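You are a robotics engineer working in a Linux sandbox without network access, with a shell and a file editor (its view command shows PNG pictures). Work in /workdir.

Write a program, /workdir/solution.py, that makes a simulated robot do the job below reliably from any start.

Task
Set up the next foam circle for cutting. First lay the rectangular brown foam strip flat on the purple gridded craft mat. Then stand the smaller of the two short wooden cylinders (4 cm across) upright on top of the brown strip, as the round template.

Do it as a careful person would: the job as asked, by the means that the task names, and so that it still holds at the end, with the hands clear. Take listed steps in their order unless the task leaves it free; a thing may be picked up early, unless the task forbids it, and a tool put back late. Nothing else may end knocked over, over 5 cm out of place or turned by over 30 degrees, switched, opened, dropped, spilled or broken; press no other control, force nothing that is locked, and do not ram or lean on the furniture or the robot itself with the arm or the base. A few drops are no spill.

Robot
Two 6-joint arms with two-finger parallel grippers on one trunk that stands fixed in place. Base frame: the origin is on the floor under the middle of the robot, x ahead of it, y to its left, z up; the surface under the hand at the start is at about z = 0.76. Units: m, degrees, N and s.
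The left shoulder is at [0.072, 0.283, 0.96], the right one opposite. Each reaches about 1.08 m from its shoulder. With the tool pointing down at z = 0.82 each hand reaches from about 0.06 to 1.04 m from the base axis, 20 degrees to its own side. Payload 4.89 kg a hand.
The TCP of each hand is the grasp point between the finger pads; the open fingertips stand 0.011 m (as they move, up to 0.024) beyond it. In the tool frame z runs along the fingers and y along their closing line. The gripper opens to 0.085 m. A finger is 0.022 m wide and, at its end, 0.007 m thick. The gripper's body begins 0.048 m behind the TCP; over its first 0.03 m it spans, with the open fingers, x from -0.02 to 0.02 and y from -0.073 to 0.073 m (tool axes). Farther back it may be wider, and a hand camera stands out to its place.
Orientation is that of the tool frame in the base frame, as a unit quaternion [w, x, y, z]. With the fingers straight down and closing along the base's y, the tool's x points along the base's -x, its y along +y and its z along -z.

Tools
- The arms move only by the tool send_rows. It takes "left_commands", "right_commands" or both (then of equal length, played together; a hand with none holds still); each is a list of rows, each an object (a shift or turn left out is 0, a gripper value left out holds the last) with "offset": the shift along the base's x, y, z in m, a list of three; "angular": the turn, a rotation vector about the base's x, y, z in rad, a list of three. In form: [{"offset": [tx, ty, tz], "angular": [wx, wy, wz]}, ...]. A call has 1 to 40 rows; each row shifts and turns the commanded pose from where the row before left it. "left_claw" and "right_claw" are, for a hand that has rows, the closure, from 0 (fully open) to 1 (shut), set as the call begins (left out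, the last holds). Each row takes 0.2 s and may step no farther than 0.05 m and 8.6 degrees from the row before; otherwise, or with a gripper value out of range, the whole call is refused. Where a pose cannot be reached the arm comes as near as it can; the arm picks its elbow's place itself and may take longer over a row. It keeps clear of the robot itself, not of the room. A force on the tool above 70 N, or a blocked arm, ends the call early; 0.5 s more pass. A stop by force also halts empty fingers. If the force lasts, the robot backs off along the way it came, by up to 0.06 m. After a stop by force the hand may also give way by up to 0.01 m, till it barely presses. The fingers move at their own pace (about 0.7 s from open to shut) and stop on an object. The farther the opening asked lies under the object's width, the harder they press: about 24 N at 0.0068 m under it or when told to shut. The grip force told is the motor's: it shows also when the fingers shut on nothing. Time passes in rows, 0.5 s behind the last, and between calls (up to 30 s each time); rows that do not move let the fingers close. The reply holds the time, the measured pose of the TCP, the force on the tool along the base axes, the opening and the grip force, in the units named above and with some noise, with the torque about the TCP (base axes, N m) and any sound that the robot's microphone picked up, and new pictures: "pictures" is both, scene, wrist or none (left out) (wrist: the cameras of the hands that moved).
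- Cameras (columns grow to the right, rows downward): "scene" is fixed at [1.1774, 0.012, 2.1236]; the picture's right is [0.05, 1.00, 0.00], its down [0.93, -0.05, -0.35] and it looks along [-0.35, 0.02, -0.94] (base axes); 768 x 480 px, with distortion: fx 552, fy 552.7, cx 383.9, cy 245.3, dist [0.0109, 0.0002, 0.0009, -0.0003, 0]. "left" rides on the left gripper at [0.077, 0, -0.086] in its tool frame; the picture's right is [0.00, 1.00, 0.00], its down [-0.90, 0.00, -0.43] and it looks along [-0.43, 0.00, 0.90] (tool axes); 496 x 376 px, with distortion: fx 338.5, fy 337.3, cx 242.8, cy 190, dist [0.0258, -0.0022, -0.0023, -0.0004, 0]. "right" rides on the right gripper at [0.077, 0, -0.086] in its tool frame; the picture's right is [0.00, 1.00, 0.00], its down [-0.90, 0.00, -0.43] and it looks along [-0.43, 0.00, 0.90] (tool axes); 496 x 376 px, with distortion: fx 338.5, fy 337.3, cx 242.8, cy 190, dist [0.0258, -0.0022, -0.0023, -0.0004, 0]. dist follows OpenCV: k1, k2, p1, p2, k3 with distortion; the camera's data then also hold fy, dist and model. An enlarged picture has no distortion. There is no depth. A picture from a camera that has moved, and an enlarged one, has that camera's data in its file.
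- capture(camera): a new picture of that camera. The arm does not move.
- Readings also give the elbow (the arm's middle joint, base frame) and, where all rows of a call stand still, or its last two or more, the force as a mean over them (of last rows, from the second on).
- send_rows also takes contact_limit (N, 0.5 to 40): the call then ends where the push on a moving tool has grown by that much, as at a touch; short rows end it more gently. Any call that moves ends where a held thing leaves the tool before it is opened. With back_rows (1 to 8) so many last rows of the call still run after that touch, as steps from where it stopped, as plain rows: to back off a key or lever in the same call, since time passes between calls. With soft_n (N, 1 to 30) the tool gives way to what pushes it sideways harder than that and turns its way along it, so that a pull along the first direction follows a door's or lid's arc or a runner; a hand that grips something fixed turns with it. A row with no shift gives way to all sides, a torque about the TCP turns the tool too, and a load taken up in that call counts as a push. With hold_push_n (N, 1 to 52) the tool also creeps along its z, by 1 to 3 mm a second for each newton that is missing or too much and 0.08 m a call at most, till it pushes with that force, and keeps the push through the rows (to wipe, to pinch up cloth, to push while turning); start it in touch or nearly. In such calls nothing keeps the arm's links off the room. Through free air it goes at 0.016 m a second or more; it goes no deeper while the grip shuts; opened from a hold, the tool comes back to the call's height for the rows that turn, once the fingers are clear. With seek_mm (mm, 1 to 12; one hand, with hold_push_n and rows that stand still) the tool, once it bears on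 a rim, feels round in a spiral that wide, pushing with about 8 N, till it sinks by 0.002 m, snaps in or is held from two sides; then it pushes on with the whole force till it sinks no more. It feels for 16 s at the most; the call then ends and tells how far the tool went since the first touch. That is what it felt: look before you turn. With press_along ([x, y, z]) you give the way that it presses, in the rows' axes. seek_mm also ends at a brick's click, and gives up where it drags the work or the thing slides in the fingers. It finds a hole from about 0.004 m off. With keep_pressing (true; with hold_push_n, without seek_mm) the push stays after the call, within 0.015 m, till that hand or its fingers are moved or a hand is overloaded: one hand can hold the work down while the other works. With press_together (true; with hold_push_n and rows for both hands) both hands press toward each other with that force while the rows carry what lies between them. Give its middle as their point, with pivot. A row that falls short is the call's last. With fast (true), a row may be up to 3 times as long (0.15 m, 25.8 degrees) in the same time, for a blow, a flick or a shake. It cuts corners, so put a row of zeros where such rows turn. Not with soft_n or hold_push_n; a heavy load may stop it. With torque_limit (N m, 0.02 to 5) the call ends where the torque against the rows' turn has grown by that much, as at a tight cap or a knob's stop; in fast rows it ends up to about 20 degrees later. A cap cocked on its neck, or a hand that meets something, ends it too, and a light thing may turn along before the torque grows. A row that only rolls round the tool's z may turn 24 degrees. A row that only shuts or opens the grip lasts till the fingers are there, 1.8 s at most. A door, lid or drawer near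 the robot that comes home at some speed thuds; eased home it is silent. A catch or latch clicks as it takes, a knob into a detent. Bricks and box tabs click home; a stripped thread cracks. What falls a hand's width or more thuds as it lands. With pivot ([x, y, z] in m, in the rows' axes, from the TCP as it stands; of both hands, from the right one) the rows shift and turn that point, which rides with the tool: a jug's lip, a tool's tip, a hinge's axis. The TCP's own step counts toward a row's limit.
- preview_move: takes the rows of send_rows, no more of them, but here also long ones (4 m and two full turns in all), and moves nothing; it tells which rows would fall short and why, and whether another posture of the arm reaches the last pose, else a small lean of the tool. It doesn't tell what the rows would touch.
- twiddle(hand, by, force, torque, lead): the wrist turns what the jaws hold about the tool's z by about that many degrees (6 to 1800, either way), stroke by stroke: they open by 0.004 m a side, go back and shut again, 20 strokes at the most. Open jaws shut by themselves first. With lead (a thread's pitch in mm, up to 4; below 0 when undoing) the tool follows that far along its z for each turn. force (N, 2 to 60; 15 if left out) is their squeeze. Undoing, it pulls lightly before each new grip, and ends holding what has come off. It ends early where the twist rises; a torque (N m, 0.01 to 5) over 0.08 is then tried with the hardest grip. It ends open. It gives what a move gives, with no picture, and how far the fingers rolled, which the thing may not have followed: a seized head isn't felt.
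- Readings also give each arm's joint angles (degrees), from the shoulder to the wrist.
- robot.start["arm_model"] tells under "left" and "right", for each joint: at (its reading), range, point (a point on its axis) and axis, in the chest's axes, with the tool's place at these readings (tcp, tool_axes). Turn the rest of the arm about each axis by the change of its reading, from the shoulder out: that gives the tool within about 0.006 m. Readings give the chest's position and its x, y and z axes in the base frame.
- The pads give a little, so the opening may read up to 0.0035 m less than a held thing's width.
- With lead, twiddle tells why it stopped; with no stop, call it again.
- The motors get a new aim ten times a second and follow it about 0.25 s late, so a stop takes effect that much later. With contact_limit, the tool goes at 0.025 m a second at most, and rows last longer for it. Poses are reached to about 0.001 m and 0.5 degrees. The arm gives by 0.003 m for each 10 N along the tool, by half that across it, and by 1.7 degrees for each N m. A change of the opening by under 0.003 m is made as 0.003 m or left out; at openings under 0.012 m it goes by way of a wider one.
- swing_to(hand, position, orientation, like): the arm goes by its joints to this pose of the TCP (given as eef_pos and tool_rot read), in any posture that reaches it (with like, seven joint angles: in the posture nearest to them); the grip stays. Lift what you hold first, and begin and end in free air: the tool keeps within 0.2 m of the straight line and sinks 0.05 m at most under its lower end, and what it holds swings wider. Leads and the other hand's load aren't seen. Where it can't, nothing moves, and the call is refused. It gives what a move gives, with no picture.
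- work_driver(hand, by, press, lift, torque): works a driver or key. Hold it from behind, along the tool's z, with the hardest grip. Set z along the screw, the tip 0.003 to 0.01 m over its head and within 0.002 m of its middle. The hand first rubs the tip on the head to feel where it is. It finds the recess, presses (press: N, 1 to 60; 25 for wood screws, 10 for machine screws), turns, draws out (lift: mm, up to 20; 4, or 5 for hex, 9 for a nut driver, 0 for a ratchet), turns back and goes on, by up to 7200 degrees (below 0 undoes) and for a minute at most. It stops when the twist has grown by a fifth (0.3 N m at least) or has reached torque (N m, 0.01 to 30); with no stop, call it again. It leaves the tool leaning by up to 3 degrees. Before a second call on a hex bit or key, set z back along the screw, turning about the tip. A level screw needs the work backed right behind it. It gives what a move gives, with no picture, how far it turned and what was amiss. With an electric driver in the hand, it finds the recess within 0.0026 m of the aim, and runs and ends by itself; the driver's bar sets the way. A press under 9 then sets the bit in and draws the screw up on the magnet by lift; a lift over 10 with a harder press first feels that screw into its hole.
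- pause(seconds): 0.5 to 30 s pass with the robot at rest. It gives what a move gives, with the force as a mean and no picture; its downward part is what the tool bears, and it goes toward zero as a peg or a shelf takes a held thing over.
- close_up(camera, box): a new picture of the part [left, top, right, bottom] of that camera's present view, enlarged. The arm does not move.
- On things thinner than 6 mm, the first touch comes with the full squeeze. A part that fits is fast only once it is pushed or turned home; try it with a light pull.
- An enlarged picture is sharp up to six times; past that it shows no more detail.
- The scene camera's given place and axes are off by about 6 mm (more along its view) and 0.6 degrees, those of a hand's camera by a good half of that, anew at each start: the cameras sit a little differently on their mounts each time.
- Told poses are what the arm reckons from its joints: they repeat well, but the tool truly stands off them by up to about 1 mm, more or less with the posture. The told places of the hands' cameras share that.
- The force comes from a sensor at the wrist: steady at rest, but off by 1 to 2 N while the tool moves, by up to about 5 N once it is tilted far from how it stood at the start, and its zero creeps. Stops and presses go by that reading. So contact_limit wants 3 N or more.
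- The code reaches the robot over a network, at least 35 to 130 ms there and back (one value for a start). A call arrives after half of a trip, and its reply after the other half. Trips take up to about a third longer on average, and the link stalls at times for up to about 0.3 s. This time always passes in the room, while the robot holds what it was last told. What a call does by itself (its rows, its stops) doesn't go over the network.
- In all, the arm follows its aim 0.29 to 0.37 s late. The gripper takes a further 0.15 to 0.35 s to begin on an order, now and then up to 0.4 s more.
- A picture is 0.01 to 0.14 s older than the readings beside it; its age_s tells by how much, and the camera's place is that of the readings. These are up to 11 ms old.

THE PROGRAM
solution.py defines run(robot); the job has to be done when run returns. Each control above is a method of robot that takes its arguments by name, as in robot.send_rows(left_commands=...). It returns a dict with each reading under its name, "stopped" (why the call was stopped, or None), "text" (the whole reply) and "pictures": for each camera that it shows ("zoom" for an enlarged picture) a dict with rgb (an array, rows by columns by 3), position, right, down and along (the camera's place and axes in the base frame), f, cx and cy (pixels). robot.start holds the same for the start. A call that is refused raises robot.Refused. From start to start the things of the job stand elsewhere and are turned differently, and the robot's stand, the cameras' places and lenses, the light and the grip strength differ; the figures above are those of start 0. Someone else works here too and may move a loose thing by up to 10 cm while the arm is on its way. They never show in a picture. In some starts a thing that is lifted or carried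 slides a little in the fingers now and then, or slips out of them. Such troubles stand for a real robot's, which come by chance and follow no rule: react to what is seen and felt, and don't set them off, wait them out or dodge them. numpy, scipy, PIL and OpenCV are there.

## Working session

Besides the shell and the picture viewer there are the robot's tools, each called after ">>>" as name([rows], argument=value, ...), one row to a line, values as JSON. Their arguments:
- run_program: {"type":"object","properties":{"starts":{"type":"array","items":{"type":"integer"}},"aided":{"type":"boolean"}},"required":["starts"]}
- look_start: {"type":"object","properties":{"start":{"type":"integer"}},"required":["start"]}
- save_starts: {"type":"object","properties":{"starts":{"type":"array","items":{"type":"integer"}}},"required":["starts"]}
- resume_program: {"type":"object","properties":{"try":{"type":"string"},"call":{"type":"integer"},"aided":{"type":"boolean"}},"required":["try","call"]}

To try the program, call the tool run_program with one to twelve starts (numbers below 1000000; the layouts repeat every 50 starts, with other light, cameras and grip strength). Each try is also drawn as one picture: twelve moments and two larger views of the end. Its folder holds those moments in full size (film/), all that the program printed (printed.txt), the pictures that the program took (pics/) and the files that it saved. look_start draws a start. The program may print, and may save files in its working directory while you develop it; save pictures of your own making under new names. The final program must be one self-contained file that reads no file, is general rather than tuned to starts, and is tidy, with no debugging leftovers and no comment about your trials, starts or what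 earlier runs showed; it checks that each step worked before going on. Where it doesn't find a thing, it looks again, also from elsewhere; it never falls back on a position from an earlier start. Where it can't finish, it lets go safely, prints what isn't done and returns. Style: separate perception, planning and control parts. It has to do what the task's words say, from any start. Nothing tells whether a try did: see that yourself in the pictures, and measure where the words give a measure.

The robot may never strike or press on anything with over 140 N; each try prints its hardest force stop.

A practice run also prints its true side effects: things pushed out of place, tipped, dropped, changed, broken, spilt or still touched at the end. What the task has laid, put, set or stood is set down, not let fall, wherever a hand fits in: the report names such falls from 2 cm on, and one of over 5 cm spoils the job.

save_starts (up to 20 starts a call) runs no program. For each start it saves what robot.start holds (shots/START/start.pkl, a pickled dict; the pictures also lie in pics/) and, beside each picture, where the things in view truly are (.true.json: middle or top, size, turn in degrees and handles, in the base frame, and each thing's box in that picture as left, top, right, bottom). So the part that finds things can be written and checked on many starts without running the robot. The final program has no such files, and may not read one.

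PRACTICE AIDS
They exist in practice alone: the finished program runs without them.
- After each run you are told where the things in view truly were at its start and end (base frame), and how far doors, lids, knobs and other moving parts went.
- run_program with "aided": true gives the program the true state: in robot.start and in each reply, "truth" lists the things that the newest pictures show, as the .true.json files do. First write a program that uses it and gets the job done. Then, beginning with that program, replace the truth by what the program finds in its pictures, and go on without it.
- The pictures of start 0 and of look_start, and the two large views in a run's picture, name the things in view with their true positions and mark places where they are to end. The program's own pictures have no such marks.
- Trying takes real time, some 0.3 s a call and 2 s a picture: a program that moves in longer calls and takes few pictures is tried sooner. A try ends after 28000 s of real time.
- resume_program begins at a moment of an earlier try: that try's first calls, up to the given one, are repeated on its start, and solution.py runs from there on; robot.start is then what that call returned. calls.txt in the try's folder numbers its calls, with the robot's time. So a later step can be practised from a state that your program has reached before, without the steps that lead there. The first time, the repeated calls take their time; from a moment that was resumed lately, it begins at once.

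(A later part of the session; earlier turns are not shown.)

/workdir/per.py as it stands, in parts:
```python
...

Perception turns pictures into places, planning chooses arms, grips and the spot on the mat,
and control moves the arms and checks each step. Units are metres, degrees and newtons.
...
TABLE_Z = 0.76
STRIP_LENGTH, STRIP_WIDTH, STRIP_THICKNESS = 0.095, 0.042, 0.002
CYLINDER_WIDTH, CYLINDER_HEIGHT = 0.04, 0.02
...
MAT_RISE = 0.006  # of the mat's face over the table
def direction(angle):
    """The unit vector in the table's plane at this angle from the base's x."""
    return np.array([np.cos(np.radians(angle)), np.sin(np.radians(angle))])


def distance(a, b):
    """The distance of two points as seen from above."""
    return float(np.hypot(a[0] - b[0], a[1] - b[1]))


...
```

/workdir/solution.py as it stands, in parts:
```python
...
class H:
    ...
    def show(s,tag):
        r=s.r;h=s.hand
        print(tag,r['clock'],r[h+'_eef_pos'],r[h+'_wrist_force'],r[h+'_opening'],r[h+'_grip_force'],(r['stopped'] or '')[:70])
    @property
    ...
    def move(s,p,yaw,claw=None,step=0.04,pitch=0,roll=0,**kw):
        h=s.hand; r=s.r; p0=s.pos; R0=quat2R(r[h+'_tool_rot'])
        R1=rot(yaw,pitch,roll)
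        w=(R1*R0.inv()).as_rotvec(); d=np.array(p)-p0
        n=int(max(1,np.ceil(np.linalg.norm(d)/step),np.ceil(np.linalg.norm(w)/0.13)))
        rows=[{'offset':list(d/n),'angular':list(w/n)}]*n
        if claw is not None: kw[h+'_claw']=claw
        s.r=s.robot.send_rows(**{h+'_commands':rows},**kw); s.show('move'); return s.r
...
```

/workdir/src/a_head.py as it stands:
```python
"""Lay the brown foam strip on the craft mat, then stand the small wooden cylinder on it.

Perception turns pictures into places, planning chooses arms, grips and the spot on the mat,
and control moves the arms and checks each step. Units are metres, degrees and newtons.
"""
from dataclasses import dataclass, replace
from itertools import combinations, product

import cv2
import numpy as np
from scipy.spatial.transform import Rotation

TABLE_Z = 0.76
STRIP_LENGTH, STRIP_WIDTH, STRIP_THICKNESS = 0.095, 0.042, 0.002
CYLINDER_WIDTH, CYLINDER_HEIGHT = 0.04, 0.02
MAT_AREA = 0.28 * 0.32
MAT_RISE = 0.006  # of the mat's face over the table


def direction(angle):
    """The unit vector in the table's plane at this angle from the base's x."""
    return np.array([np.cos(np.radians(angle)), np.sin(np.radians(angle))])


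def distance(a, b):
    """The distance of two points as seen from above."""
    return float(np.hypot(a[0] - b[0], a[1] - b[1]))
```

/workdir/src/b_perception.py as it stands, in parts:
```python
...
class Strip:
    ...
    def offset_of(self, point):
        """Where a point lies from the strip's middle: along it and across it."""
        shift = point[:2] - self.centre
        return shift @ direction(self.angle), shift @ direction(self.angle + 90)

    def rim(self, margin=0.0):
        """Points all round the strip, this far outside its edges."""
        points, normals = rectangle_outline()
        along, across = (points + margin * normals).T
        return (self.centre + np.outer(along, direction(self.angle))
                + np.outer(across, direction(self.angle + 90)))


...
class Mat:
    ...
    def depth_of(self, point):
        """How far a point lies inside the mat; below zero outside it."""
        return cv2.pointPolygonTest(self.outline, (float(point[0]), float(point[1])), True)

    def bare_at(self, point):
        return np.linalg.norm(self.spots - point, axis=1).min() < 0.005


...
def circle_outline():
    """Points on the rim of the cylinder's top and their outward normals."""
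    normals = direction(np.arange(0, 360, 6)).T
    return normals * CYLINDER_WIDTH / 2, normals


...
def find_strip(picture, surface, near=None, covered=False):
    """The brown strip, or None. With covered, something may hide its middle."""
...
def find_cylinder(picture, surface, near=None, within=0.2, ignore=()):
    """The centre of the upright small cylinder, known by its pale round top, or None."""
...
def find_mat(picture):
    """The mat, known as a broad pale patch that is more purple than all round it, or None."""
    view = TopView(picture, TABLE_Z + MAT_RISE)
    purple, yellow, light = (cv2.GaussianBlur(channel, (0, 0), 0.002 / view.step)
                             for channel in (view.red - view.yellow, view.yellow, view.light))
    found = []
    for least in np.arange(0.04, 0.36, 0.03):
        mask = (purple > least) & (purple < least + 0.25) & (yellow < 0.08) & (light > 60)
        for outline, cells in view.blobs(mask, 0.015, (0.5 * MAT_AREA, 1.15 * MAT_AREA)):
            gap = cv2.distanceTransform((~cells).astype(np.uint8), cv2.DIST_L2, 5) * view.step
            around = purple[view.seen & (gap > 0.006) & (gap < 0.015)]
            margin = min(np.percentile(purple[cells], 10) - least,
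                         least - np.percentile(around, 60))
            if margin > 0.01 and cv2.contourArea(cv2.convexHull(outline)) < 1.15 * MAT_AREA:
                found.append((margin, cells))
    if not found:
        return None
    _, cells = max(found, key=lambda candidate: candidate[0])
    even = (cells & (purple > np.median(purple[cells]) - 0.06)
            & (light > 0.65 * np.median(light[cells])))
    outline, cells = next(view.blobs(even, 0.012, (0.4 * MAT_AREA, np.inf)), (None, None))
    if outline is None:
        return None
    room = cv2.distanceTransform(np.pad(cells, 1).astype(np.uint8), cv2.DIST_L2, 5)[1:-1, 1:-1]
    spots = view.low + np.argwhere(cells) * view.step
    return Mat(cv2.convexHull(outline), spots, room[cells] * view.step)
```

View /workdir/m1.png

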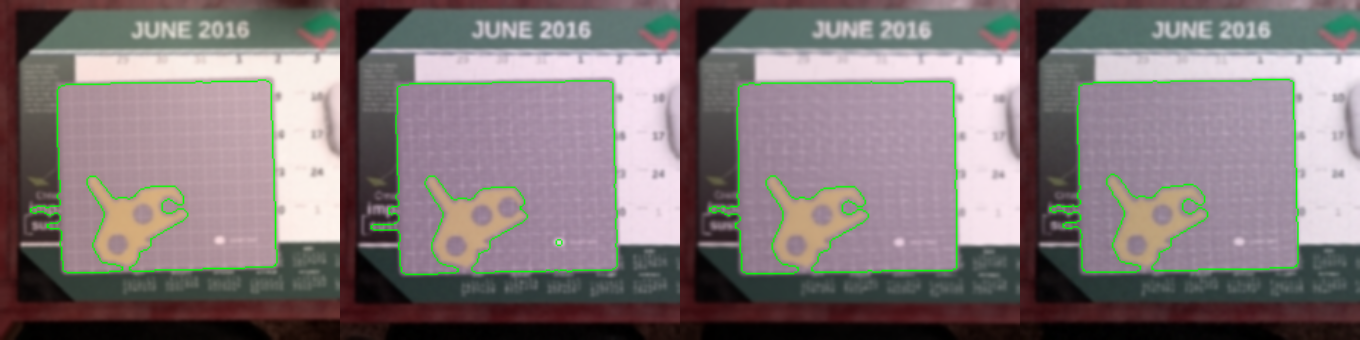

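```bash
cd /workdir; sed -i 's/view.blobs(even, 0.012, (0.4/view.blobs(even, 0.03, (0.4/' src/b_perception.py
cat > src/c_planning.py <<'E'
# ---------------------------------------------------------------------------------------------
# Planning
# ---------------------------------------------------------------------------------------------

SIDES = {"left": 1, "right": -1}
FINGERS_DOWN = Rotation.from_quat([0, 1, 0, 0])
PINCH_POINT = np.array([-0.0105, 0.0, 0.0222])  # between the pads' low corners, in tool axes

# Flat fingertips ride up over the thin strip, while the corners of leaning ones catch its edges.
# The lean also lengthens the reach and has the hand's camera look down at the work.
PITCHES = (32, 42, 52)
LOOK_HEIGHT = 0.14
CARRY_HEIGHT = 0.035
STRIP_GAP = 0.056  # the jaws' opening on the way down
CYLINDER_GAP = 0.06


@dataclass(frozen=True)
class Pose:
    """A hand's pose. The yaw is not wrapped, so it also tells which way round the wrist goes."""
    point: np.ndarray  # the pinch point
    yaw: float
    pitch: float

    @property
    def ahead(self):
        """The level direction in which the fingers lean; the jaws close across it."""
        return -direction(self.yaw)

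    @property
    def rotation(self):
        return Rotation.from_euler("ZY", [self.yaw, self.pitch], degrees=True) * FINGERS_DOWN

    @property
    def tcp(self):
        return self.point - self.rotation.apply(PINCH_POINT)

    def over(self, place):
        return replace(self, point=np.append(place[:2], self.point[2]))

    def at_height(self, height):
        """The same pose with the pinch point this high over the table."""
        return replace(self, point=np.append(self.point[:2], TABLE_Z + height))

    def raised(self, rise):
        return replace(self, point=self.point + [0, 0, rise])

    def steps_to(self, goal, stride, turn):
        """Evenly spaced poses up to the goal, at most stride and turn apart."""
        shift, yaw, pitch = goal.point - self.point, goal.yaw - self.yaw, goal.pitch - self.pitch
        count = int(max(np.linalg.norm(shift) / stride, np.hypot(yaw, pitch) / turn)) + 1
        return [Pose(self.point + part * shift, self.yaw + part * yaw, self.pitch + part * pitch)
                for part in np.arange(1, count + 1) / count]


def parked(side):
    """A pose clear of the work and of the scene camera's view."""
    return Pose(np.array([0.5, 0.58 * SIDES[side], TABLE_Z + 0.28]), 0, 0)


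def lookouts(side):
    """Poses from which a hand's camera sees this side of the table."""
    return [Pose(np.array([x, y * SIDES[side], TABLE_Z + 0.33]), 0, pitch)
            for x, y, pitch in ((0.45, 0.2, 20), (0.6, 0.25, 10), (0.72, 0.08, 0))]


class Kinematics:
    """An arm's joint model, for telling which routes it can follow and how easily."""

    ELBOW = 2

    def __init__(self, start, side):
        model = start["arm_model"][side]
        chest, origin = np.array(start["chest axes"]), np.array(start["chest position"])
        used = [i for i, (low, high) in enumerate(model["range"]) if high > low]
        self.rest = np.array(model["at"])[used]
        self.limits = np.array(model["range"])[used].T + [[7], [-7]]
        self.limits[:, self.ELBOW] = 14, 142
        self.axes = np.array(model["axis"])[used] @ chest
        self.axes /= np.linalg.norm(self.axes, axis=1, keepdims=True)
        self.points = np.array(model["point"])[used] @ chest + origin
        self.tcp = np.array(model["tcp"]) @ chest + origin
        self.tool = (np.array(model["tool_axes"]) @ chest).T
        self.park = parked(side)
        self.park_joints = self.rest
        for pose in Pose(self.tcp, 0, 0).steps_to(self.park, 0.1, 25):
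            self.park_joints = self.solve(pose, self.park_joints)[0]

    def solve(self, pose, joints):
        """The joint angles for a pose, sought from the given ones, and whether they reach it."""
        goal, goal_tool = pose.tcp, pose.rotation.as_matrix()
        for _ in range(12):
            turns = Rotation.from_rotvec(self.axes * np.radians(joints - self.rest)[:, None])
            rotation, shift, axes, points = np.eye(3), np.zeros(3), [], []
            for axis, point, turn in zip(self.axes, self.points, turns.as_matrix()):
                axes.append(rotation @ axis)
                points.append(rotation @ point + shift)
                shift, rotation = shift + rotation @ (point - turn @ point), rotation @ turn
            tcp = rotation @ self.tcp + shift
            twist = Rotation.from_matrix(goal_tool @ (rotation @ self.tool).T).as_rotvec()
            error = np.append(goal - tcp, 0.3 * twist)
            if np.linalg.norm(error) < 0.001:
                return joints, True
            jacobian = np.hstack([np.cross(axes, tcp - np.array(points)), 0.3 * np.array(axes)]).T
            step = np.linalg.solve(jacobian.T @ jacobian + 1e-4 * np.eye(6), jacobian.T @ error)
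            joints = joints + np.clip(np.degrees(step), -25, 25)
        return joints, False

    def strain(self, route):
        """How near a route from the parked pose takes the joints to their limits.

        It is infinite if the arm cannot follow the route.
        """
        here, joints, worst = self.park, self.park_joints, 0.0
        for goal in route:
            for here in here.steps_to(goal, 0.12, 30):
                joints, reached = self.solve(here, joints)
                slack = np.minimum(joints - self.limits[0], self.limits[1] - joints)
                if not reached or slack.min() < 0:
                    return np.inf
                worst = max(worst, np.sum(np.maximum(0, 1 - slack / 20) ** 2))
        return worst

    def visit_strain(self, pose):
        return self.strain([pose.at_height(LOOK_HEIGHT), pose])

    def transfer_strain(self, pick, place):
        return self.strain([pick.at_height(LOOK_HEIGHT), pick, place,
                            place.at_height(LOOK_HEIGHT), self.park])


def plan_transfer(arms, source, pick_yaws, target, place_yaws):
    """The side, pick pose and place pose of the easiest transfer, or None if there is none.

    place_yaws maps each yaw that is allowed at the target to its extra cost.
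    """
    for pitch in PITCHES:
        options = []
        for side, arm in arms.items():
            ends = []
            for spot, yaws in ((source, dict.fromkeys(pick_yaws, 0)), (target, place_yaws)):
                poses = [Pose(np.append(spot, TABLE_Z), yaw, pitch) for yaw in yaws]
                costs = [arm.visit_strain(pose) + yaws[pose.yaw] for pose in poses]
                ends.append([end for end in zip(costs, poses) if np.isfinite(end[0])])
            crossing = 4 * max(0.0, -SIDES[side] * source[1])
            for (pick_cost, pick), (place_cost, place) in product(*ends):
                turning = abs(pick.yaw - place.yaw) / 300
                options.append((pick_cost + place_cost + crossing + turning, side, pick, place))
        for _, side, pick, place in sorted(options, key=lambda option: option[0])[:20]:
            if np.isfinite(arms[side].transfer_strain(pick, place)):
                return side, pick, place
    return None


def yaws_along(angle):
    """The yaws at which the fingers lean along a line of this angle."""
    return [yaw for yaw in angle % 180 + np.arange(-360, 360, 180) if abs(yaw) < 230]


def yaws_near(angle):
    """All yaws, each with a cost that grows as the fingers lean off a line of this angle."""
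    return {yaw + off: (off / 25) ** 2 for yaw in yaws_along(angle) for off in range(-90, 90, 10)}


def spot_on_mat(mat):
    """The bare spot nearest the robot's middle at which the strip has room all round it."""
    wanted = min(0.082, mat.room.max() - 0.003)
    if wanted < 0.58 * STRIP_LENGTH:
        return None
    spots = mat.spots[mat.room >= wanted]
    return spots[np.argmin(spots[:, 0] + 0.3 * np.abs(spots[:, 1]))]


def strip_grip(strip, pose, cylinder, preferred):
    """The pose that pinches the strip's long edges, near its middle but clear of the cylinder."""
    pose = replace(pose, yaw=pose.yaw + (strip.angle - pose.yaw + 90) % 180 - 90)

    def cost(shift):
        crowding = 0.0
        if cylinder is not None:
            offset = cylinder - strip.centre
            along = abs(offset @ pose.ahead - shift - 0.003) - 0.017
            across = abs(offset @ direction(pose.yaw + 90)) - STRIP_GAP / 2 - 0.016
            crowding = CYLINDER_WIDTH / 2 + 0.005 - np.hypot(max(along, 0), max(across, 0))
        return abs(shift - preferred) + 10 * max(crowding, 0)

    return pose.over(strip.centre + pose.ahead * min(np.linspace(-0.028, 0.028, 15), key=cost))


def lies_on(strip, mat):
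    """Whether the strip lies wholly on the mat, and on nothing else."""
    return (all(mat.depth_of(point) > 0.002 for point in strip.rim())
            and np.mean([mat.bare_at(point) for point in strip.rim(0.008)]) > 0.75)


def surface_at(place, mat):
    return TABLE_Z + MAT_RISE * (mat.depth_of(place) > 0)


E
cat > src/d_control.py <<'E'
# ---------------------------------------------------------------------------------------------
# Control
# ---------------------------------------------------------------------------------------------

FULL_OPENING = 0.085
MAX_ROWS = 40
MAX_ROUNDS = 14


class Setback(Exception):
    """A step did not work out; the job goes on from a fresh look at the table."""


def finger_reach(opening):
    """How far the fingertips stand beyond the TCP: they move forward as they close."""
    return np.interp(opening, [0.025, 0.038, 0.047, 0.055, 0.068, 0.085],
                     [0.024, 0.0229, 0.0217, 0.02, 0.0168, 0.011])


class Hand:
    """One arm's moves and grips, each checked against the readings."""

    def __init__(self, robot, side):
        self.robot, self.side = robot, side
        self.reading = robot.start
        self.yaw = 0.0
        self.squeezed_to = None  # the opening asked for, while a thing is gripped

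    def read(self, name):
        return self.reading[f"{self.side}_{name}"]

    @property
    def rotation(self):
        return Rotation.from_quat(np.roll(self.read("tool_rot"), -1))

    @property
    def pose(self):
        yaw, pitch, _ = (self.rotation * FINGERS_DOWN.inv()).as_euler("ZYX", degrees=True)
        point = self.read("eef_pos") + self.rotation.apply(PINCH_POINT)
        return Pose(point, self.yaw + (yaw - self.yaw + 180) % 360 - 180, pitch)

    @property
    def holding(self):
        return (self.squeezed_to is not None and self.read("grip_force") > 1.2
                and self.read("opening") > self.squeezed_to + 0.0008)

    def send(self, rows, **options):
        self.reading = self.robot.send_rows(**{f"{self.side}_commands": rows}, **options)
        return self.reading["stopped"]

    def drive(self, goal, stride, **options):
        """Goes straight toward the goal; returns why it stopped short, or None."""
        steps = self.pose.steps_to(goal, stride, 7.5)
        for first in range(0, len(steps), MAX_ROWS):
            part = steps[first:first + MAX_ROWS]
            tcp, rotation, rows = np.array(self.read("eef_pos")), self.rotation, []
            for step in part:
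                turn = (step.rotation * rotation.inv()).as_rotvec()
                rows.append({"offset": (step.tcp - tcp).tolist(), "angular": turn.tolist()})
                tcp, rotation = step.tcp, step.rotation
            stopped = self.send(rows, **options)
            self.yaw = min(part, key=lambda step: (
                (step.rotation * self.rotation.inv()).magnitude())).yaw
            self.yaw = self.pose.yaw
            if stopped:
                return stopped
        return None

    def move(self, goal, stride=0.04, **options):
        stopped = self.drive(goal, stride, **options)
        if self.squeezed_to is not None and not self.holding:
            raise Setback("the thing slipped out of the fingers")
        if stopped or np.linalg.norm(self.pose.point - goal.point) > 0.008:
            raise Setback(f"the {self.side} arm fell short of its goal ({stopped})")

    def settle_at(self, goal):
        """Moves, and takes out what is left of the error."""
        for _ in range(3):
            self.move(goal, 0.02)
            if distance(self.pose.point, goal.point) < 0.0004:
                break

    def touch_down(self, surface):
        """Sinks till it feels something; returns how far above the surface that was."""
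        pose = self.pose
        stopped = self.drive(pose.raised(surface - 0.012 - pose.point[2]), 0.0025, contact_limit=3)
        if self.squeezed_to is not None and not self.holding:
            raise Setback("the thing slipped out of the fingers")
        if not stopped:
            raise Setback("nothing was felt where the surface should be")
        return self.pose.point[2] - surface

    def set_jaws(self, opening):
        claw = {f"{self.side}_claw": 1 - opening / FULL_OPENING}
        self.send([{"offset": [0, 0, 0]}] * 3, **claw)

    def look(self):
        return self.robot.capture(camera=self.side)["pictures"][self.side]

    def pinch(self, pose, surface, width, squeeze, clearance):
        """Grips a thing of this width, with the fingertips this far off the surface it lies on."""
        self.settle_at(pose.at_height(CARRY_HEIGHT - 0.005))
        if self.touch_down(surface) > 0.006:
            raise Setback("a finger landed on something")
        advance = finger_reach(width) - finger_reach(self.read("opening"))
        rise = advance * np.cos(np.radians(pose.pitch)) + clearance
        self.send([{"offset": [0, 0, rise]}])
        self.squeezed_to = width - squeeze
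        self.set_jaws(self.squeezed_to)
        if not self.holding or abs(self.read("opening") - width) > 0.004:
            self.release()
            raise Setback("the fingers did not close on the thing")

    def release(self):
        self.squeezed_to = None
        self.set_jaws(max(CYLINDER_GAP, self.read("opening")))

    def park(self):
        """Lets go of anything only once it is down, then rises and goes aside."""
        if self.holding:
            try:
                self.touch_down(TABLE_Z)
            except Setback as setback:
                print(f"While setting a thing down: {setback}.")
        if self.squeezed_to is not None:
            self.release()
        if self.pose.point[2] < TABLE_Z + LOOK_HEIGHT - 0.01:
            self.drive(self.pose.at_height(LOOK_HEIGHT), 0.03)
        if distance(self.pose.point, parked(self.side).point) > 0.01:
            self.drive(parked(self.side), 0.04)


class Job:
    """Looks at the table, does the first step that is not yet done, and looks again."""

    def __init__(self, robot):
        self.robot = robot
        self.hands = {side: Hand(robot, side) for side in SIDES}
        self.arms = {side: Kinematics(robot.start, side) for side in SIDES}
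        self.mat = self.strip = self.cylinder = None
        self.strip_set_down = self.cylinder_set_down = False
        self.missed_pinches = self.cylinder_settings = 0
        self.cylinder_home = None
        self.false_cylinders = []

    def strip_done(self):
        return self.strip_set_down and lies_on(self.strip, self.mat)

    def cylinder_on_strip(self):
        along, across = self.strip.offset_of(self.cylinder)
        return abs(along) < STRIP_LENGTH / 2 and abs(across) < STRIP_WIDTH / 2

    def cylinder_done(self):
        along, across = self.strip.offset_of(self.cylinder)
        return self.cylinder_set_down and abs(along) < 0.025 and abs(across) < 0.007

    def run(self):
        """Returns None once the job is done, else what is left undone."""
        left = "neither the strip nor the cylinder is in place"
        for rounds_left in range(MAX_ROUNDS, -1, -1):
            try:
                self.park()
                self.survey()
                if not self.strip_done():
                    left = "the strip is not on the mat, nor the cylinder on the strip"
                    step = self.clear_strip if self.cylinder_on_strip() else self.lay_strip
                elif not self.cylinder_done():
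                    left = "the cylinder is not centred on the strip"
                    step = self.stand_cylinder
                else:
                    return None
                if rounds_left:
                    step()
            except (Setback, self.robot.Refused) as setback:
                print(f"Looking again, as {setback}.")
        return left

    def park(self):
        for hand in self.hands.values():
            hand.park()

    def views(self):
        """Yields pictures of the table: from the scene camera first, then from the hands."""
        picture = self.robot.capture(camera="scene")["pictures"]["scene"]
        yield picture
        rows, columns = picture["rgb"].shape[:2]
        for left, top in product((0, 0.4 * columns), (0, 0.4 * rows)):
            box = [int(v) for v in (left, top, left + 0.6 * columns, top + 0.6 * rows)]
            yield self.robot.close_up(camera="scene", box=box)["pictures"]["zoom"]
        for side, hand in self.hands.items():
            for pose in lookouts(side):
                hand.move(pose)
                yield hand.look()
            hand.park()

    def survey(self):
        """Finds the mat, the strip and the cylinder afresh."""
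        mat = strip = cylinder = None
        for picture in self.views():
            mat = mat or find_mat(picture)
            strip = strip or find_strip(picture, TABLE_Z + MAT_RISE / 2, covered=True)
            if cylinder is None:
                cylinder = find_cylinder(picture, TABLE_Z + MAT_RISE / 2,
                                         ignore=self.false_cylinders)
            if mat and strip and cylinder is not None:
                self.park()
                self.mat, self.strip, self.cylinder = mat, strip, cylinder
                return
        self.false_cylinders.clear()
        found = {"mat": mat, "strip": strip, "cylinder": cylinder}
        raise Setback("no " + " or ".join(k for k, v in found.items() if v is None) + " was seen")

    def plan(self, *ends):
        plan = plan_transfer(self.arms, *ends)
        if plan is None:
            raise Setback("neither arm can make the move")
        side, pick, place = plan
        return self.hands[side], pick, place

    def line_up(self, hand, pick, place, gap, aim):
        """Comes down over a thing, aiming anew from each picture till the aim holds."""
        claw = {f"{hand.side}_claw": 1 - gap / FULL_OPENING}
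        for height in [LOOK_HEIGHT] + [CARRY_HEIGHT] * 4:
            hand.move(pick.at_height(height), **claw)
            last, pick = pick, aim(hand.look(), pick)
            if not np.isfinite(self.arms[hand.side].transfer_strain(pick, place)):
                raise Setback("the thing lies out of this arm's way")
            if (height == CARRY_HEIGHT and distance(last.point, pick.point) < 0.006
                    and abs(last.yaw - pick.yaw) < 4):
                return pick
        raise Setback("the thing did not stay put")

    def carry(self, hand, pick, place):
        """Lifts the held thing and takes it over the place, low enough that a slip is harmless."""
        hand.move(hand.pose.at_height(CARRY_HEIGHT), 0.008)
        hand.move(place.at_height(CARRY_HEIGHT), 0.025)

    def put_back(self, hand, pick, reason):
        """Returns the held thing to where it came from, and gives the step up."""
        self.carry(hand, None, pick)
        hand.park()
        raise Setback(reason)

    def lay_strip(self):
        spot = spot_on_mat(self.mat)
        if spot is None:
            raise Setback("there is no room on the mat")
        hand, pick, place = self.plan(self.strip.centre, yaws_along(self.strip.angle),
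                                      spot, yaws_near(0))
        preferred = (0, 0, 0.016, -0.016)[self.missed_pinches % 4]

        def aim(picture, pose):
            surface = surface_at(pose.point, self.mat)
            strip = find_strip(picture, surface, pose.point, covered=True)
            if strip is None:
                raise Setback("the hand's camera did not see the strip")
            self.strip = strip
            return strip_grip(strip, pose, find_cylinder(picture, surface, strip.centre, 0.1),
                              preferred)

        pick = self.line_up(hand, pick, place, STRIP_GAP, aim)
        self.strip_set_down = self.cylinder_set_down = False
        self.missed_pinches += 1
        hand.pinch(pick, surface_at(pick.point, self.mat), STRIP_WIDTH, 0.0032, 0.0)
        off_middle = (pick.point[:2] - self.strip.centre) @ pick.ahead
        self.carry(hand, pick, place.over(spot + off_middle * place.ahead))
        self.missed_pinches = 0
        if hand.touch_down(TABLE_Z + MAT_RISE) > 0.006:
            self.put_back(hand, pick, "something was in the strip's way")
        hand.release()
        self.strip_set_down = True

    def take_cylinder(self, target, place_yaws):
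        """Picks the cylinder up and carries it over the target."""
        hand, pick, place = self.plan(self.cylinder, range(-200, 201, 25), target, place_yaws)

        def aim(picture, pose):
            centre = find_cylinder(picture, surface_at(pose.point, self.mat), pose.point)
            if centre is None:
                self.false_cylinders.append(self.cylinder)
                raise Setback("the hand's camera did not see the cylinder")
            return pose.over(centre - 0.003 * pose.ahead)

        pick = self.line_up(hand, pick, place, CYLINDER_GAP, aim)
        self.cylinder_set_down = False
        if self.cylinder_home is None:
            self.cylinder_home = pick.point[:2]
        hand.pinch(pick, surface_at(pick.point, self.mat), CYLINDER_WIDTH, 0.007, 0.003)
        self.carry(hand, pick, place)
        return hand, pick, place

    def clear_strip(self):
        """Takes the cylinder off a strip that still has to be moved."""
        if self.cylinder_home is None:
            self.cylinder_home = self.cylinder - 0.1 * direction(self.strip.angle + 90)
        hand, _, _ = self.take_cylinder(self.cylinder_home, yaws_near(0))
        hand.park()

    def stand_cylinder(self):
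        hand, pick, place = self.take_cylinder(self.strip.centre, yaws_near(self.strip.angle))
        surface = TABLE_Z + MAT_RISE
        # The held cylinder and the strip are measured in one picture, so camera errors cancel.
        for _ in range(5):
            picture, pose = hand.look(), hand.pose
            held = find_cylinder(picture, pose.point[2] - 0.003, pose.point, 0.05)
            strip = find_strip(picture, surface, pose.point, covered=True)
            if held is None or strip is None or not lies_inside(strip, self.mat):
                self.put_back(hand, pick, "the strip was not where it had been")
            miss = strip.centre - held
            hand.settle_at(place.over(pose.point[:2] + miss).at_height(MAT_RISE + 0.015))
            if np.linalg.norm(miss) < 0.0025 and pose.point[2] < surface + 0.02:
                break
        else:
            self.put_back(hand, pick, "the cylinder could not be lined up with the strip")
        hand.touch_down(surface + STRIP_THICKNESS)
        hand.release()
        self.cylinder_settings += 1
        hand.move(hand.pose.raised(0.06), 0.015)
        picture = hand.look()
        strip = find_strip(picture, surface, strip.centre, covered=True)
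        cylinder = find_cylinder(picture, surface + STRIP_THICKNESS, hand.pose.point, 0.08)
        if strip is None or cylinder is None:
            raise Setback("the cylinder was not seen standing on the strip")
        along, across = strip.offset_of(cylinder)
        print(f"The cylinder stands {along * 1000:.1f} mm along and {across * 1000:.1f} mm across "
              "from the strip's middle.")
        self.cylinder_set_down = abs(across) < 0.0005 + 0.001 * self.cylinder_settings


def run(robot):
    job = Job(robot)
    try:
        left = job.run()
    finally:
        job.park()
    print(f"Not done: {left}." if left else "Done: the cylinder stands on the strip, on the mat.")
E
python3 - <<'E'
s=open('/workdir/src/c_planning.py').read()
s=s.replace('''def lies_on(strip, mat):
    """Whether the strip lies wholly on the mat, and on nothing else."""
    return (all(mat.depth_of(point) > 0.002 for point in strip.rim())
            and np.mean([mat.bare_at(point) for point in strip.rim(0.008)]) > 0.75)
''','''def lies_inside(strip, mat):
    return all(mat.depth_of(point) > 0.002 for point in strip.rim())


def lies_on(strip, mat):
    """Whether the strip lies wholly on the mat, and on nothing else."""
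    return (lies_inside(strip, mat)
            and np.mean([mat.bare_at(point) for point in strip.rim(0.008)]) > 0.75)
''')
open('/workdir/src/c_planning.py','w').write(s)
E
cat > src/z_dev.py <<'E'


# ---- development wrapper ----
import json as _json, builtins as _b
_run = run
_LOG = open("log.txt", "w")
def print(*a):
    _LOG.write("## " + " ".join(map(str, a)) + "\n"); _LOG.flush(); _b.print(*a)
class _Spy:
    def __init__(self, robot):
        self._r = robot; self.start = robot.start; self.Refused = robot.Refused; self.n = 0
    def __getattr__(self, name):
        def call(**kw):
            r = getattr(self._r, name)(**kw); self.n += 1
            side = "left" if "left_commands" in kw or kw.get("camera") == "left" else "right"
            line = f"{self.n} {name[:4]} {kw.get('camera') or side} t={r.get('clock')}"
            if name == "send_rows":
                line += f" n={len(kw[side+'_commands'])} {r[side+'_eef_pos']} F{r[side+'_wrist_force']} op={r[side+'_opening']} g={r[side+'_grip_force']} J{[round(j) for j in r[side+'_joint angles']]} {(r['stopped'] or '')[:70]}"
            T = r.get("truth")
            if T and name != "send_rows":
                T = T if isinstance(T, list) else T["things"]
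                line += " " + str([(t["name"][:5], t["centre"], t["yaw"], t["tilt"]) for t in T if t["name"] in ("foam strip", "small wooden cake tier") and t["centre"][1] > -0.6][:2])
                with open("truth.jsonl", "a") as f: f.write(_json.dumps({"n": self.n, "cam": kw.get("camera"), "things": T}) + "\n")
            _LOG.write(line + "\n"); _LOG.flush()
            return r
        return call
def run(robot):
    _run(_Spy(robot))
E
cat > build.sh <<'E'
cd /workdir; cat src/a_head.py src/b_perception.py src/c_planning.py src/d_control.py > per.py
if [ "$1" = dev ]; then cat per.py src/z_dev.py > solution.py; else cp per.py solution.py; fi
E
sh build.sh dev; python3 test_scene.py; cat > test_plan.py <<'E'
import json,pickle,numpy as np,time
from per import *
for i in range(40):
    s=pickle.load(open(f'shots/{i}/start.pkl','rb')); p=s['pictures']['scene']
    t=json.load(open(f'shots/{i}/pics/000_scene.true.json'))['things']
    t0=time.time(); arms={k:Kinematics(s,k) for k in SIDES}
    spot=spot_on_mat(find_mat(p))
    a=plan_transfer(arms,np.array(t[0]['centre'][:2]),yaws_along(t[0]['yaw']+90),spot,yaws_near(0))
    b=a and plan_transfer(arms,np.array(t[2]['centre'][:2]),range(-200,201,25),spot,yaws_near(a[2].yaw))
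    f=lambda a: a and f"{a[0]:5} {a[1].point[:2].round(2)} {a[1].yaw:.0f}>{a[2].yaw:.0f} p{a[1].pitch} s{arms[a[0]].transfer_strain(*a[1:]):.2f}"
    print(i,spot.round(3),f(a),'|',f(b),'%.1f'%(time.time()-t0))
E
python3 test_plan.py
```

```text
30 strip None cyl [ 0. -4.] mat [ 3. -5.] [325. 283.] 90
0 [0.934 0.045] left  [ 0.5  -0.02] -139>-170 p32 s0.12 | left  [0.6 0.3] -150>-170 p32 s0.12 2.0
1 [0.92  0.001] right [0.6  0.01] 148>170 p32 s0.04 | right [ 0.58 -0.14] 150>170 p32 s0.04 1.9
2 [0.959 0.003] right [ 0.57 -0.3 ] 133>170 p32 s0.35 | right [ 0.64 -0.12] 150>170 p32 s0.35 1.9
3 [0.919 0.003] right [ 0.53 -0.22] 81>170 p32 s0.03 | right [ 0.65 -0.09] 150>170 p32 s0.03 1.8
4 [0.865 0.048] left  [0.6  0.02] -158>-170 p32 s0.08 | left  [ 0.46 -0.07] -175>-170 p32 s0.08 1.8
5 [0.969 0.   ] right [ 0.6  -0.13] 37>180 p32 s0.74 | left  [0.68 0.32] -150>-180 p32 s0.73 1.8
6 [0.928 0.001] right [ 0.56 -0.  ] 89>170 p32 s0.04 | left  [0.65 0.22] -150>-170 p32 s0.04 1.5
7 [0.96  0.006] right [ 0.67 -0.21] 34>170 p32 s0.44 | right [ 0.47 -0.04] 175>170 p32 s0.44 1.4
8 [0.984 0.054] left  [ 0.66 -0.01] -82>-170 p32 s0.34 | left  [0.54 0.27] -100>-170 p32 s0.34 1.3
9 [0.879 0.001] right [ 0.54 -0.28] 92>170 p32 s0.02 | left  [0.59 0.22] -150>-180 p32 s0.44 1.4
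10 [0.867 0.06 ] right [ 0.56 -0.06] 123>170 p32 s0.00 | left  [0.39 0.29] -50>-170 p32 s0.10 1.9
11 [0.976 0.008] right [ 0.55 -0.33] 34>180 p32 s1.16 | left  [ 0.7  -0.07] -175>-180 p32 s0.87 1.5
12 [0.928 0.008] right [ 0.46 -0.22] 32>170 p32 s0.03 | right [0.57 0.02] 175>170 p32 s0.03 1.7
13 [0.93  0.012] right [ 0.58 -0.11] 149>170 p32 s0.03 | right [ 0.42 -0.09] 125>170 p32 s0.03 1.5
14 [0.931 0.006] left  [ 0.43 -0.09] -155>-170 p32 s0.05 | left  [ 0.56 -0.07] -175>-170 p32 s0.05 1.3
15 [ 0.87  -0.014] left  [ 0.59 -0.03] -141>-170 p32 s0.01 | left  [0.57 0.08] -175>-170 p32 s0.04 1.4
16 [0.936 0.002] left  [0.6  0.11] -41>-170 p32 s0.05 | left  [0.49 0.23] -100>-170 p32 s0.05 1.3
17 [0.92  0.008] right [ 0.58 -0.2 ] 143>170 p32 s0.03 | right [0.63 0.09] 175>170 p32 s0.03 1.3
18 [0.937 0.043] left  [0.42 0.06] -67>-170 p32 s0.11 | left  [0.41 0.3 ] -50>-170 p32 s0.11 1.3
19 [0.92  0.051] right [ 0.44 -0.27] 63>170 p32 s0.08 | right [0.53 0.04] 175>170 p32 s0.08 1.2
20 [0.926 0.055] left  [0.42 0.18] -88>-170 p32 s0.13 | left  [0.48 0.16] -125>-160 p32 s0.01 1.2
21 [0.926 0.02 ] left  [ 0.42 -0.11] -193>-170 p32 s0.09 | left  [ 0.6  -0.14] -175>-170 p32 s0.07 1.3
22 [0.931 0.024] right [ 0.48 -0.17] 139>170 p32 s0.16 | right [0.56 0.03] 175>170 p32 s0.04 1.3
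23 [ 0.869 -0.001] right [ 0.6  -0.17] 10>170 p32 s0.02 | right [ 0.51 -0.09] 150>170 p32 s0.02 1.3
24 [0.914 0.006] right [ 0.64 -0.17] 169>170 p32 s0.15 | right [0.5  0.13] 175>170 p32 s0.03 1.3
25 [ 0.888 -0.002] right [ 0.51 -0.32] 46>170 p32 s0.03 | right [0.49 0.02] 175>170 p32 s0.03 1.3
26 [0.908 0.   ] left  [0.44 0.06] -130>-170 p32 s0.03 | left  [0.63 0.24] -150>-170 p32 s0.03 1.5
27 [ 0.856 -0.032] right [ 0.38 -0.32] 43>170 p32 s0.12 | left  [0.43 0.19] -100>-180 p32 s0.29 1.3
28 [ 0.866 -0.   ] right [ 0.47 -0.07] 135>170 p32 s0.02 | right [0.44 0.07] 175>170 p32 s0.02 1.4
29 [0.921 0.008] right [ 0.59 -0.25] -11>170 p32 s0.03 | left  [0.44 0.25] -75>-170 p32 s0.05 1.2
30 [0.928 0.005] right [ 0.51 -0.3 ] 104>170 p32 s0.08 | right [ 0.62 -0.1 ] 150>170 p32 s0.04 1.3
31 [0.924 0.012] right [ 0.6  -0.27] 16>170 p32 s0.03 | right [ 0.55 -0.02] 175>170 p32 s0.03 1.3
32 [0.926 0.017] left  [0.54 0.06] -72>-170 p32 s0.06 | left  [0.42 0.14] -125>-170 p32 s0.06 1.3
33 [0.928 0.004] right [ 0.5  -0.32] 82>170 p32 s0.04 | right [0.48 0.08] 175>170 p32 s0.04 1.3
34 [ 0.918 -0.005] right [ 0.42 -0.04] 161>170 p32 s0.05 | right [ 0.56 -0.11] 150>170 p32 s0.04 1.2
35 [ 0.93  -0.014] right [ 0.58 -0.22] 130>170 p32 s0.06 | left  [0.56 0.19] -150>-180 p32 s0.46 1.3
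36 [0.915 0.065] right [ 0.44 -0.16] 30>180 p32 s0.27 | left  [0.55 0.02] -175>-170 p32 s0.15 1.2
37 [0.975 0.002] right [ 0.57 -0.23] 165>180 p32 s0.95 | left  [0.47 0.19] -100>-180 p32 s0.89 1.3
38 [0.929 0.016] right [0.48 0.08] 134>170 p32 s0.03 | left  [0.58 0.29] -125>-170 p32 s0.06 1.3
39 [0.977 0.014] right [ 0.54 -0.33] -28>180 p32 s1.35 | left  [0.67 0.02] -175>-180 p32 s0.82 1.3
```

>>> run_program(starts=[0,5], aided=true)

```text
start 0: the program ran to its end; ended at 123 s after 64 calls; force stops 0; side effects: none; picture: runs/008_start0/film.png
truly, at the start (base frame, m): foam strip middle [0.501, -0.02, 0.761], turned -49.0 degrees; gridded craft mat middle [0.984, 0.008, 0.765], turned -89.0 degrees; small wooden cake tier middle [0.605, 0.295, 0.77], turned 64.0 degrees; green foam scrap middle [0.76, 0.247, 0.765], turned -90.0 degrees; pink foam scrap middle [0.783, 0.23, 0.765], turned -90.0 degrees; pencil middle [0.864, 0.396, 0.763], turned -1.0 degrees; right mouse button middle [0.876, 0.282, 0.776], turned to -0.0 degrees (shut 0.0, open 1.0); scroll wheel middle [0.873, 0.27, 0.777], turned to 0.0 degrees (shut 0.0, open 360.0); left mouse button middle [0.879, 0.258, 0.776], turned to -0.0 degrees (shut 0.0, open 1.0); computer mouse middle [0.904, 0.273, 0.776], turned -83.0 degrees; foam strip middle [0.729, -0.335, 0.761], turned -91.0 degrees; floss bobbin middle [0.921, 0.423, 0.763], turned -30.0 degrees; foam strip middle [0.725, -0.39, 0.761], turned -87.0 degrees; foam disc middle [0.837, -0.32, 0.765], turned -90.0 degrees; doll plate middle [0.837, -0.32, 0.765], turned -90.0 degrees; foam cookie middle [0.815, -0.395, 0.761], turned -90.0 degrees
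truly, at the end (base frame, m): foam strip middle [0.931, 0.044, 0.767], turned -81.0 degrees; gridded craft mat middle [0.984, 0.008, 0.765], turned -89.0 degrees; small wooden cake tier middle [0.931, 0.044, 0.778], turned -7.0 degrees; punch ram middle [0.74, -0.565, 0.816], slid to 0.0 (shut 0.0, open 0.022); punch lever middle [0.767, -0.565, 0.847], turned to -0.0 degrees (shut 0.0, open 20.0); punch catch drawer middle [0.721, -0.565, 0.769], slid to 0.0 (shut 0.0, open 0.062); glue dish middle [0.72, -0.695, 0.771], turned -90.0 degrees; circle punch middle [0.755, -0.565, 0.8], turned -90.0 degrees; index card middle [0.715, 0.71, 0.761], turned -86.0 degrees; foam strip middle [0.725, -0.39, 0.761], turned -87.0 degrees
truly, parts that move: right mouse button turns from 0 (shut) to 1 (open) degrees: -0 at the start, -0 to -0 on the way, -0 at the end; scroll wheel turns from 0 (shut) to 360 (open) degrees: 0 at the start, 0 to 0 on the way, 0 at the end; left mouse button turns from 0 (shut) to 1 (open) degrees: -0 at the start, -0 to -0 on the way, -0 at the end; punch lever turns from 0 (shut) to 20 (open) degrees: -0 at the start, -0 to -0 on the way, -0 at the end; punch catch drawer slides from 0 (shut) to 62 (open) mm: 0 at the start, 0 to 0 on the way, 0 at the end; punch ram slides from 0 (shut) to 22 (open) mm: 0 at the start, 0 to 0 on the way, 0 at the end
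Looking again, as the thing slipped out of the fingers.
Looking again, as the hand's camera did not see the cylinder.
The cylinder stands -0.1 mm along and 0.1 mm across from the strip's middle.
Done: the cylinder stands on the strip, on the mat.

start 5: the program ran to its end; ended at 86 s after 51 calls; force stops 0; side effects: none; picture: runs/008_start5/film.png
truly, at the start (base frame, m): foam strip middle [0.605, -0.131, 0.761], turned -53.0 degrees; gridded craft mat middle [1.033, -0.042, 0.765], turned -89.0 degrees; small wooden cake tier middle [0.685, 0.316, 0.77], turned 81.0 degrees; foam strip middle [0.779, -0.385, 0.761], turned -91.0 degrees; foam strip middle [0.775, -0.44, 0.761], turned -87.0 degrees; green foam scrap middle [0.81, 0.197, 0.765], turned -90.0 degrees; pink foam scrap middle [0.833, 0.18, 0.765], turned -90.0 degrees; pencil middle [0.914, 0.346, 0.763], turned -1.0 degrees; foam disc middle [0.887, -0.37, 0.765], turned -90.0 degrees; doll plate middle [0.887, -0.37, 0.765], turned -90.0 degrees; foam cookie middle [0.865, -0.445, 0.761], turned -90.0 degrees; right mouse button middle [0.926, 0.232, 0.776], turned to -0.0 degrees (shut 0.0, open 1.0); scroll wheel middle [0.923, 0.22, 0.777], turned to 0.0 degrees (shut 0.0, open 360.0); left mouse button middle [0.929, 0.208, 0.776], turned to -0.0 degrees (shut 0.0, open 1.0); index card middle [0.765, 0.66, 0.761], turned -86.0 degrees; foam cookie middle [0.89, -0.48, 0.761], turned -90.0 degrees
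truly, at the end (base frame, m): foam strip middle [0.968, 0.0, 0.767], turned 90.0 degrees; gridded craft mat middle [1.034, -0.042, 0.765], turned -89.0 degrees; small wooden cake tier middle [0.968, -0.001, 0.778], turned 53.0 degrees; punch ram middle [0.79, -0.615, 0.816], slid to 0.0 (shut 0.0, open 0.022); punch lever middle [0.817, -0.615, 0.847], turned to -0.0 degrees (shut 0.0, open 20.0); punch catch drawer middle [0.771, -0.615, 0.769], slid to 0.0 (shut 0.0, open 0.062); index card middle [0.765, 0.66, 0.761], turned -86.0 degrees; circle punch middle [0.805, -0.615, 0.8], turned -90.0 degrees; foam strip middle [0.775, -0.44, 0.761], turned -87.0 degrees; glue dish middle [0.77, -0.745, 0.771], turned -90.0 degrees
truly, parts that move: right mouse button turns from 0 (shut) to 1 (open) degrees: -0 at the start, -0 to -0 on the way, -0 at the end; scroll wheel turns from 0 (shut) to 360 (open) degrees: 0 at the start, 0 to 0 on the way, 0 at the end; left mouse button turns from 0 (shut) to 1 (open) degrees: -0 at the start, -0 to -0 on the way, -0 at the end; punch ram slides from 0 (shut) to 22 (open) mm: 0 at the start, 0 to 0 on the way, 0 at the end; punch lever turns from 0 (shut) to 20 (open) degrees: -0 at the start, -0 to -0 on the way, -0 at the end; punch catch drawer slides from 0 (shut) to 62 (open) mm: 0 at the start, 0 to 0 on the way, 0 at the end
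The cylinder stands 0.4 mm along and 0.5 mm across from the strip's middle.
Done: the cylinder stands on the strip, on the mat.
```

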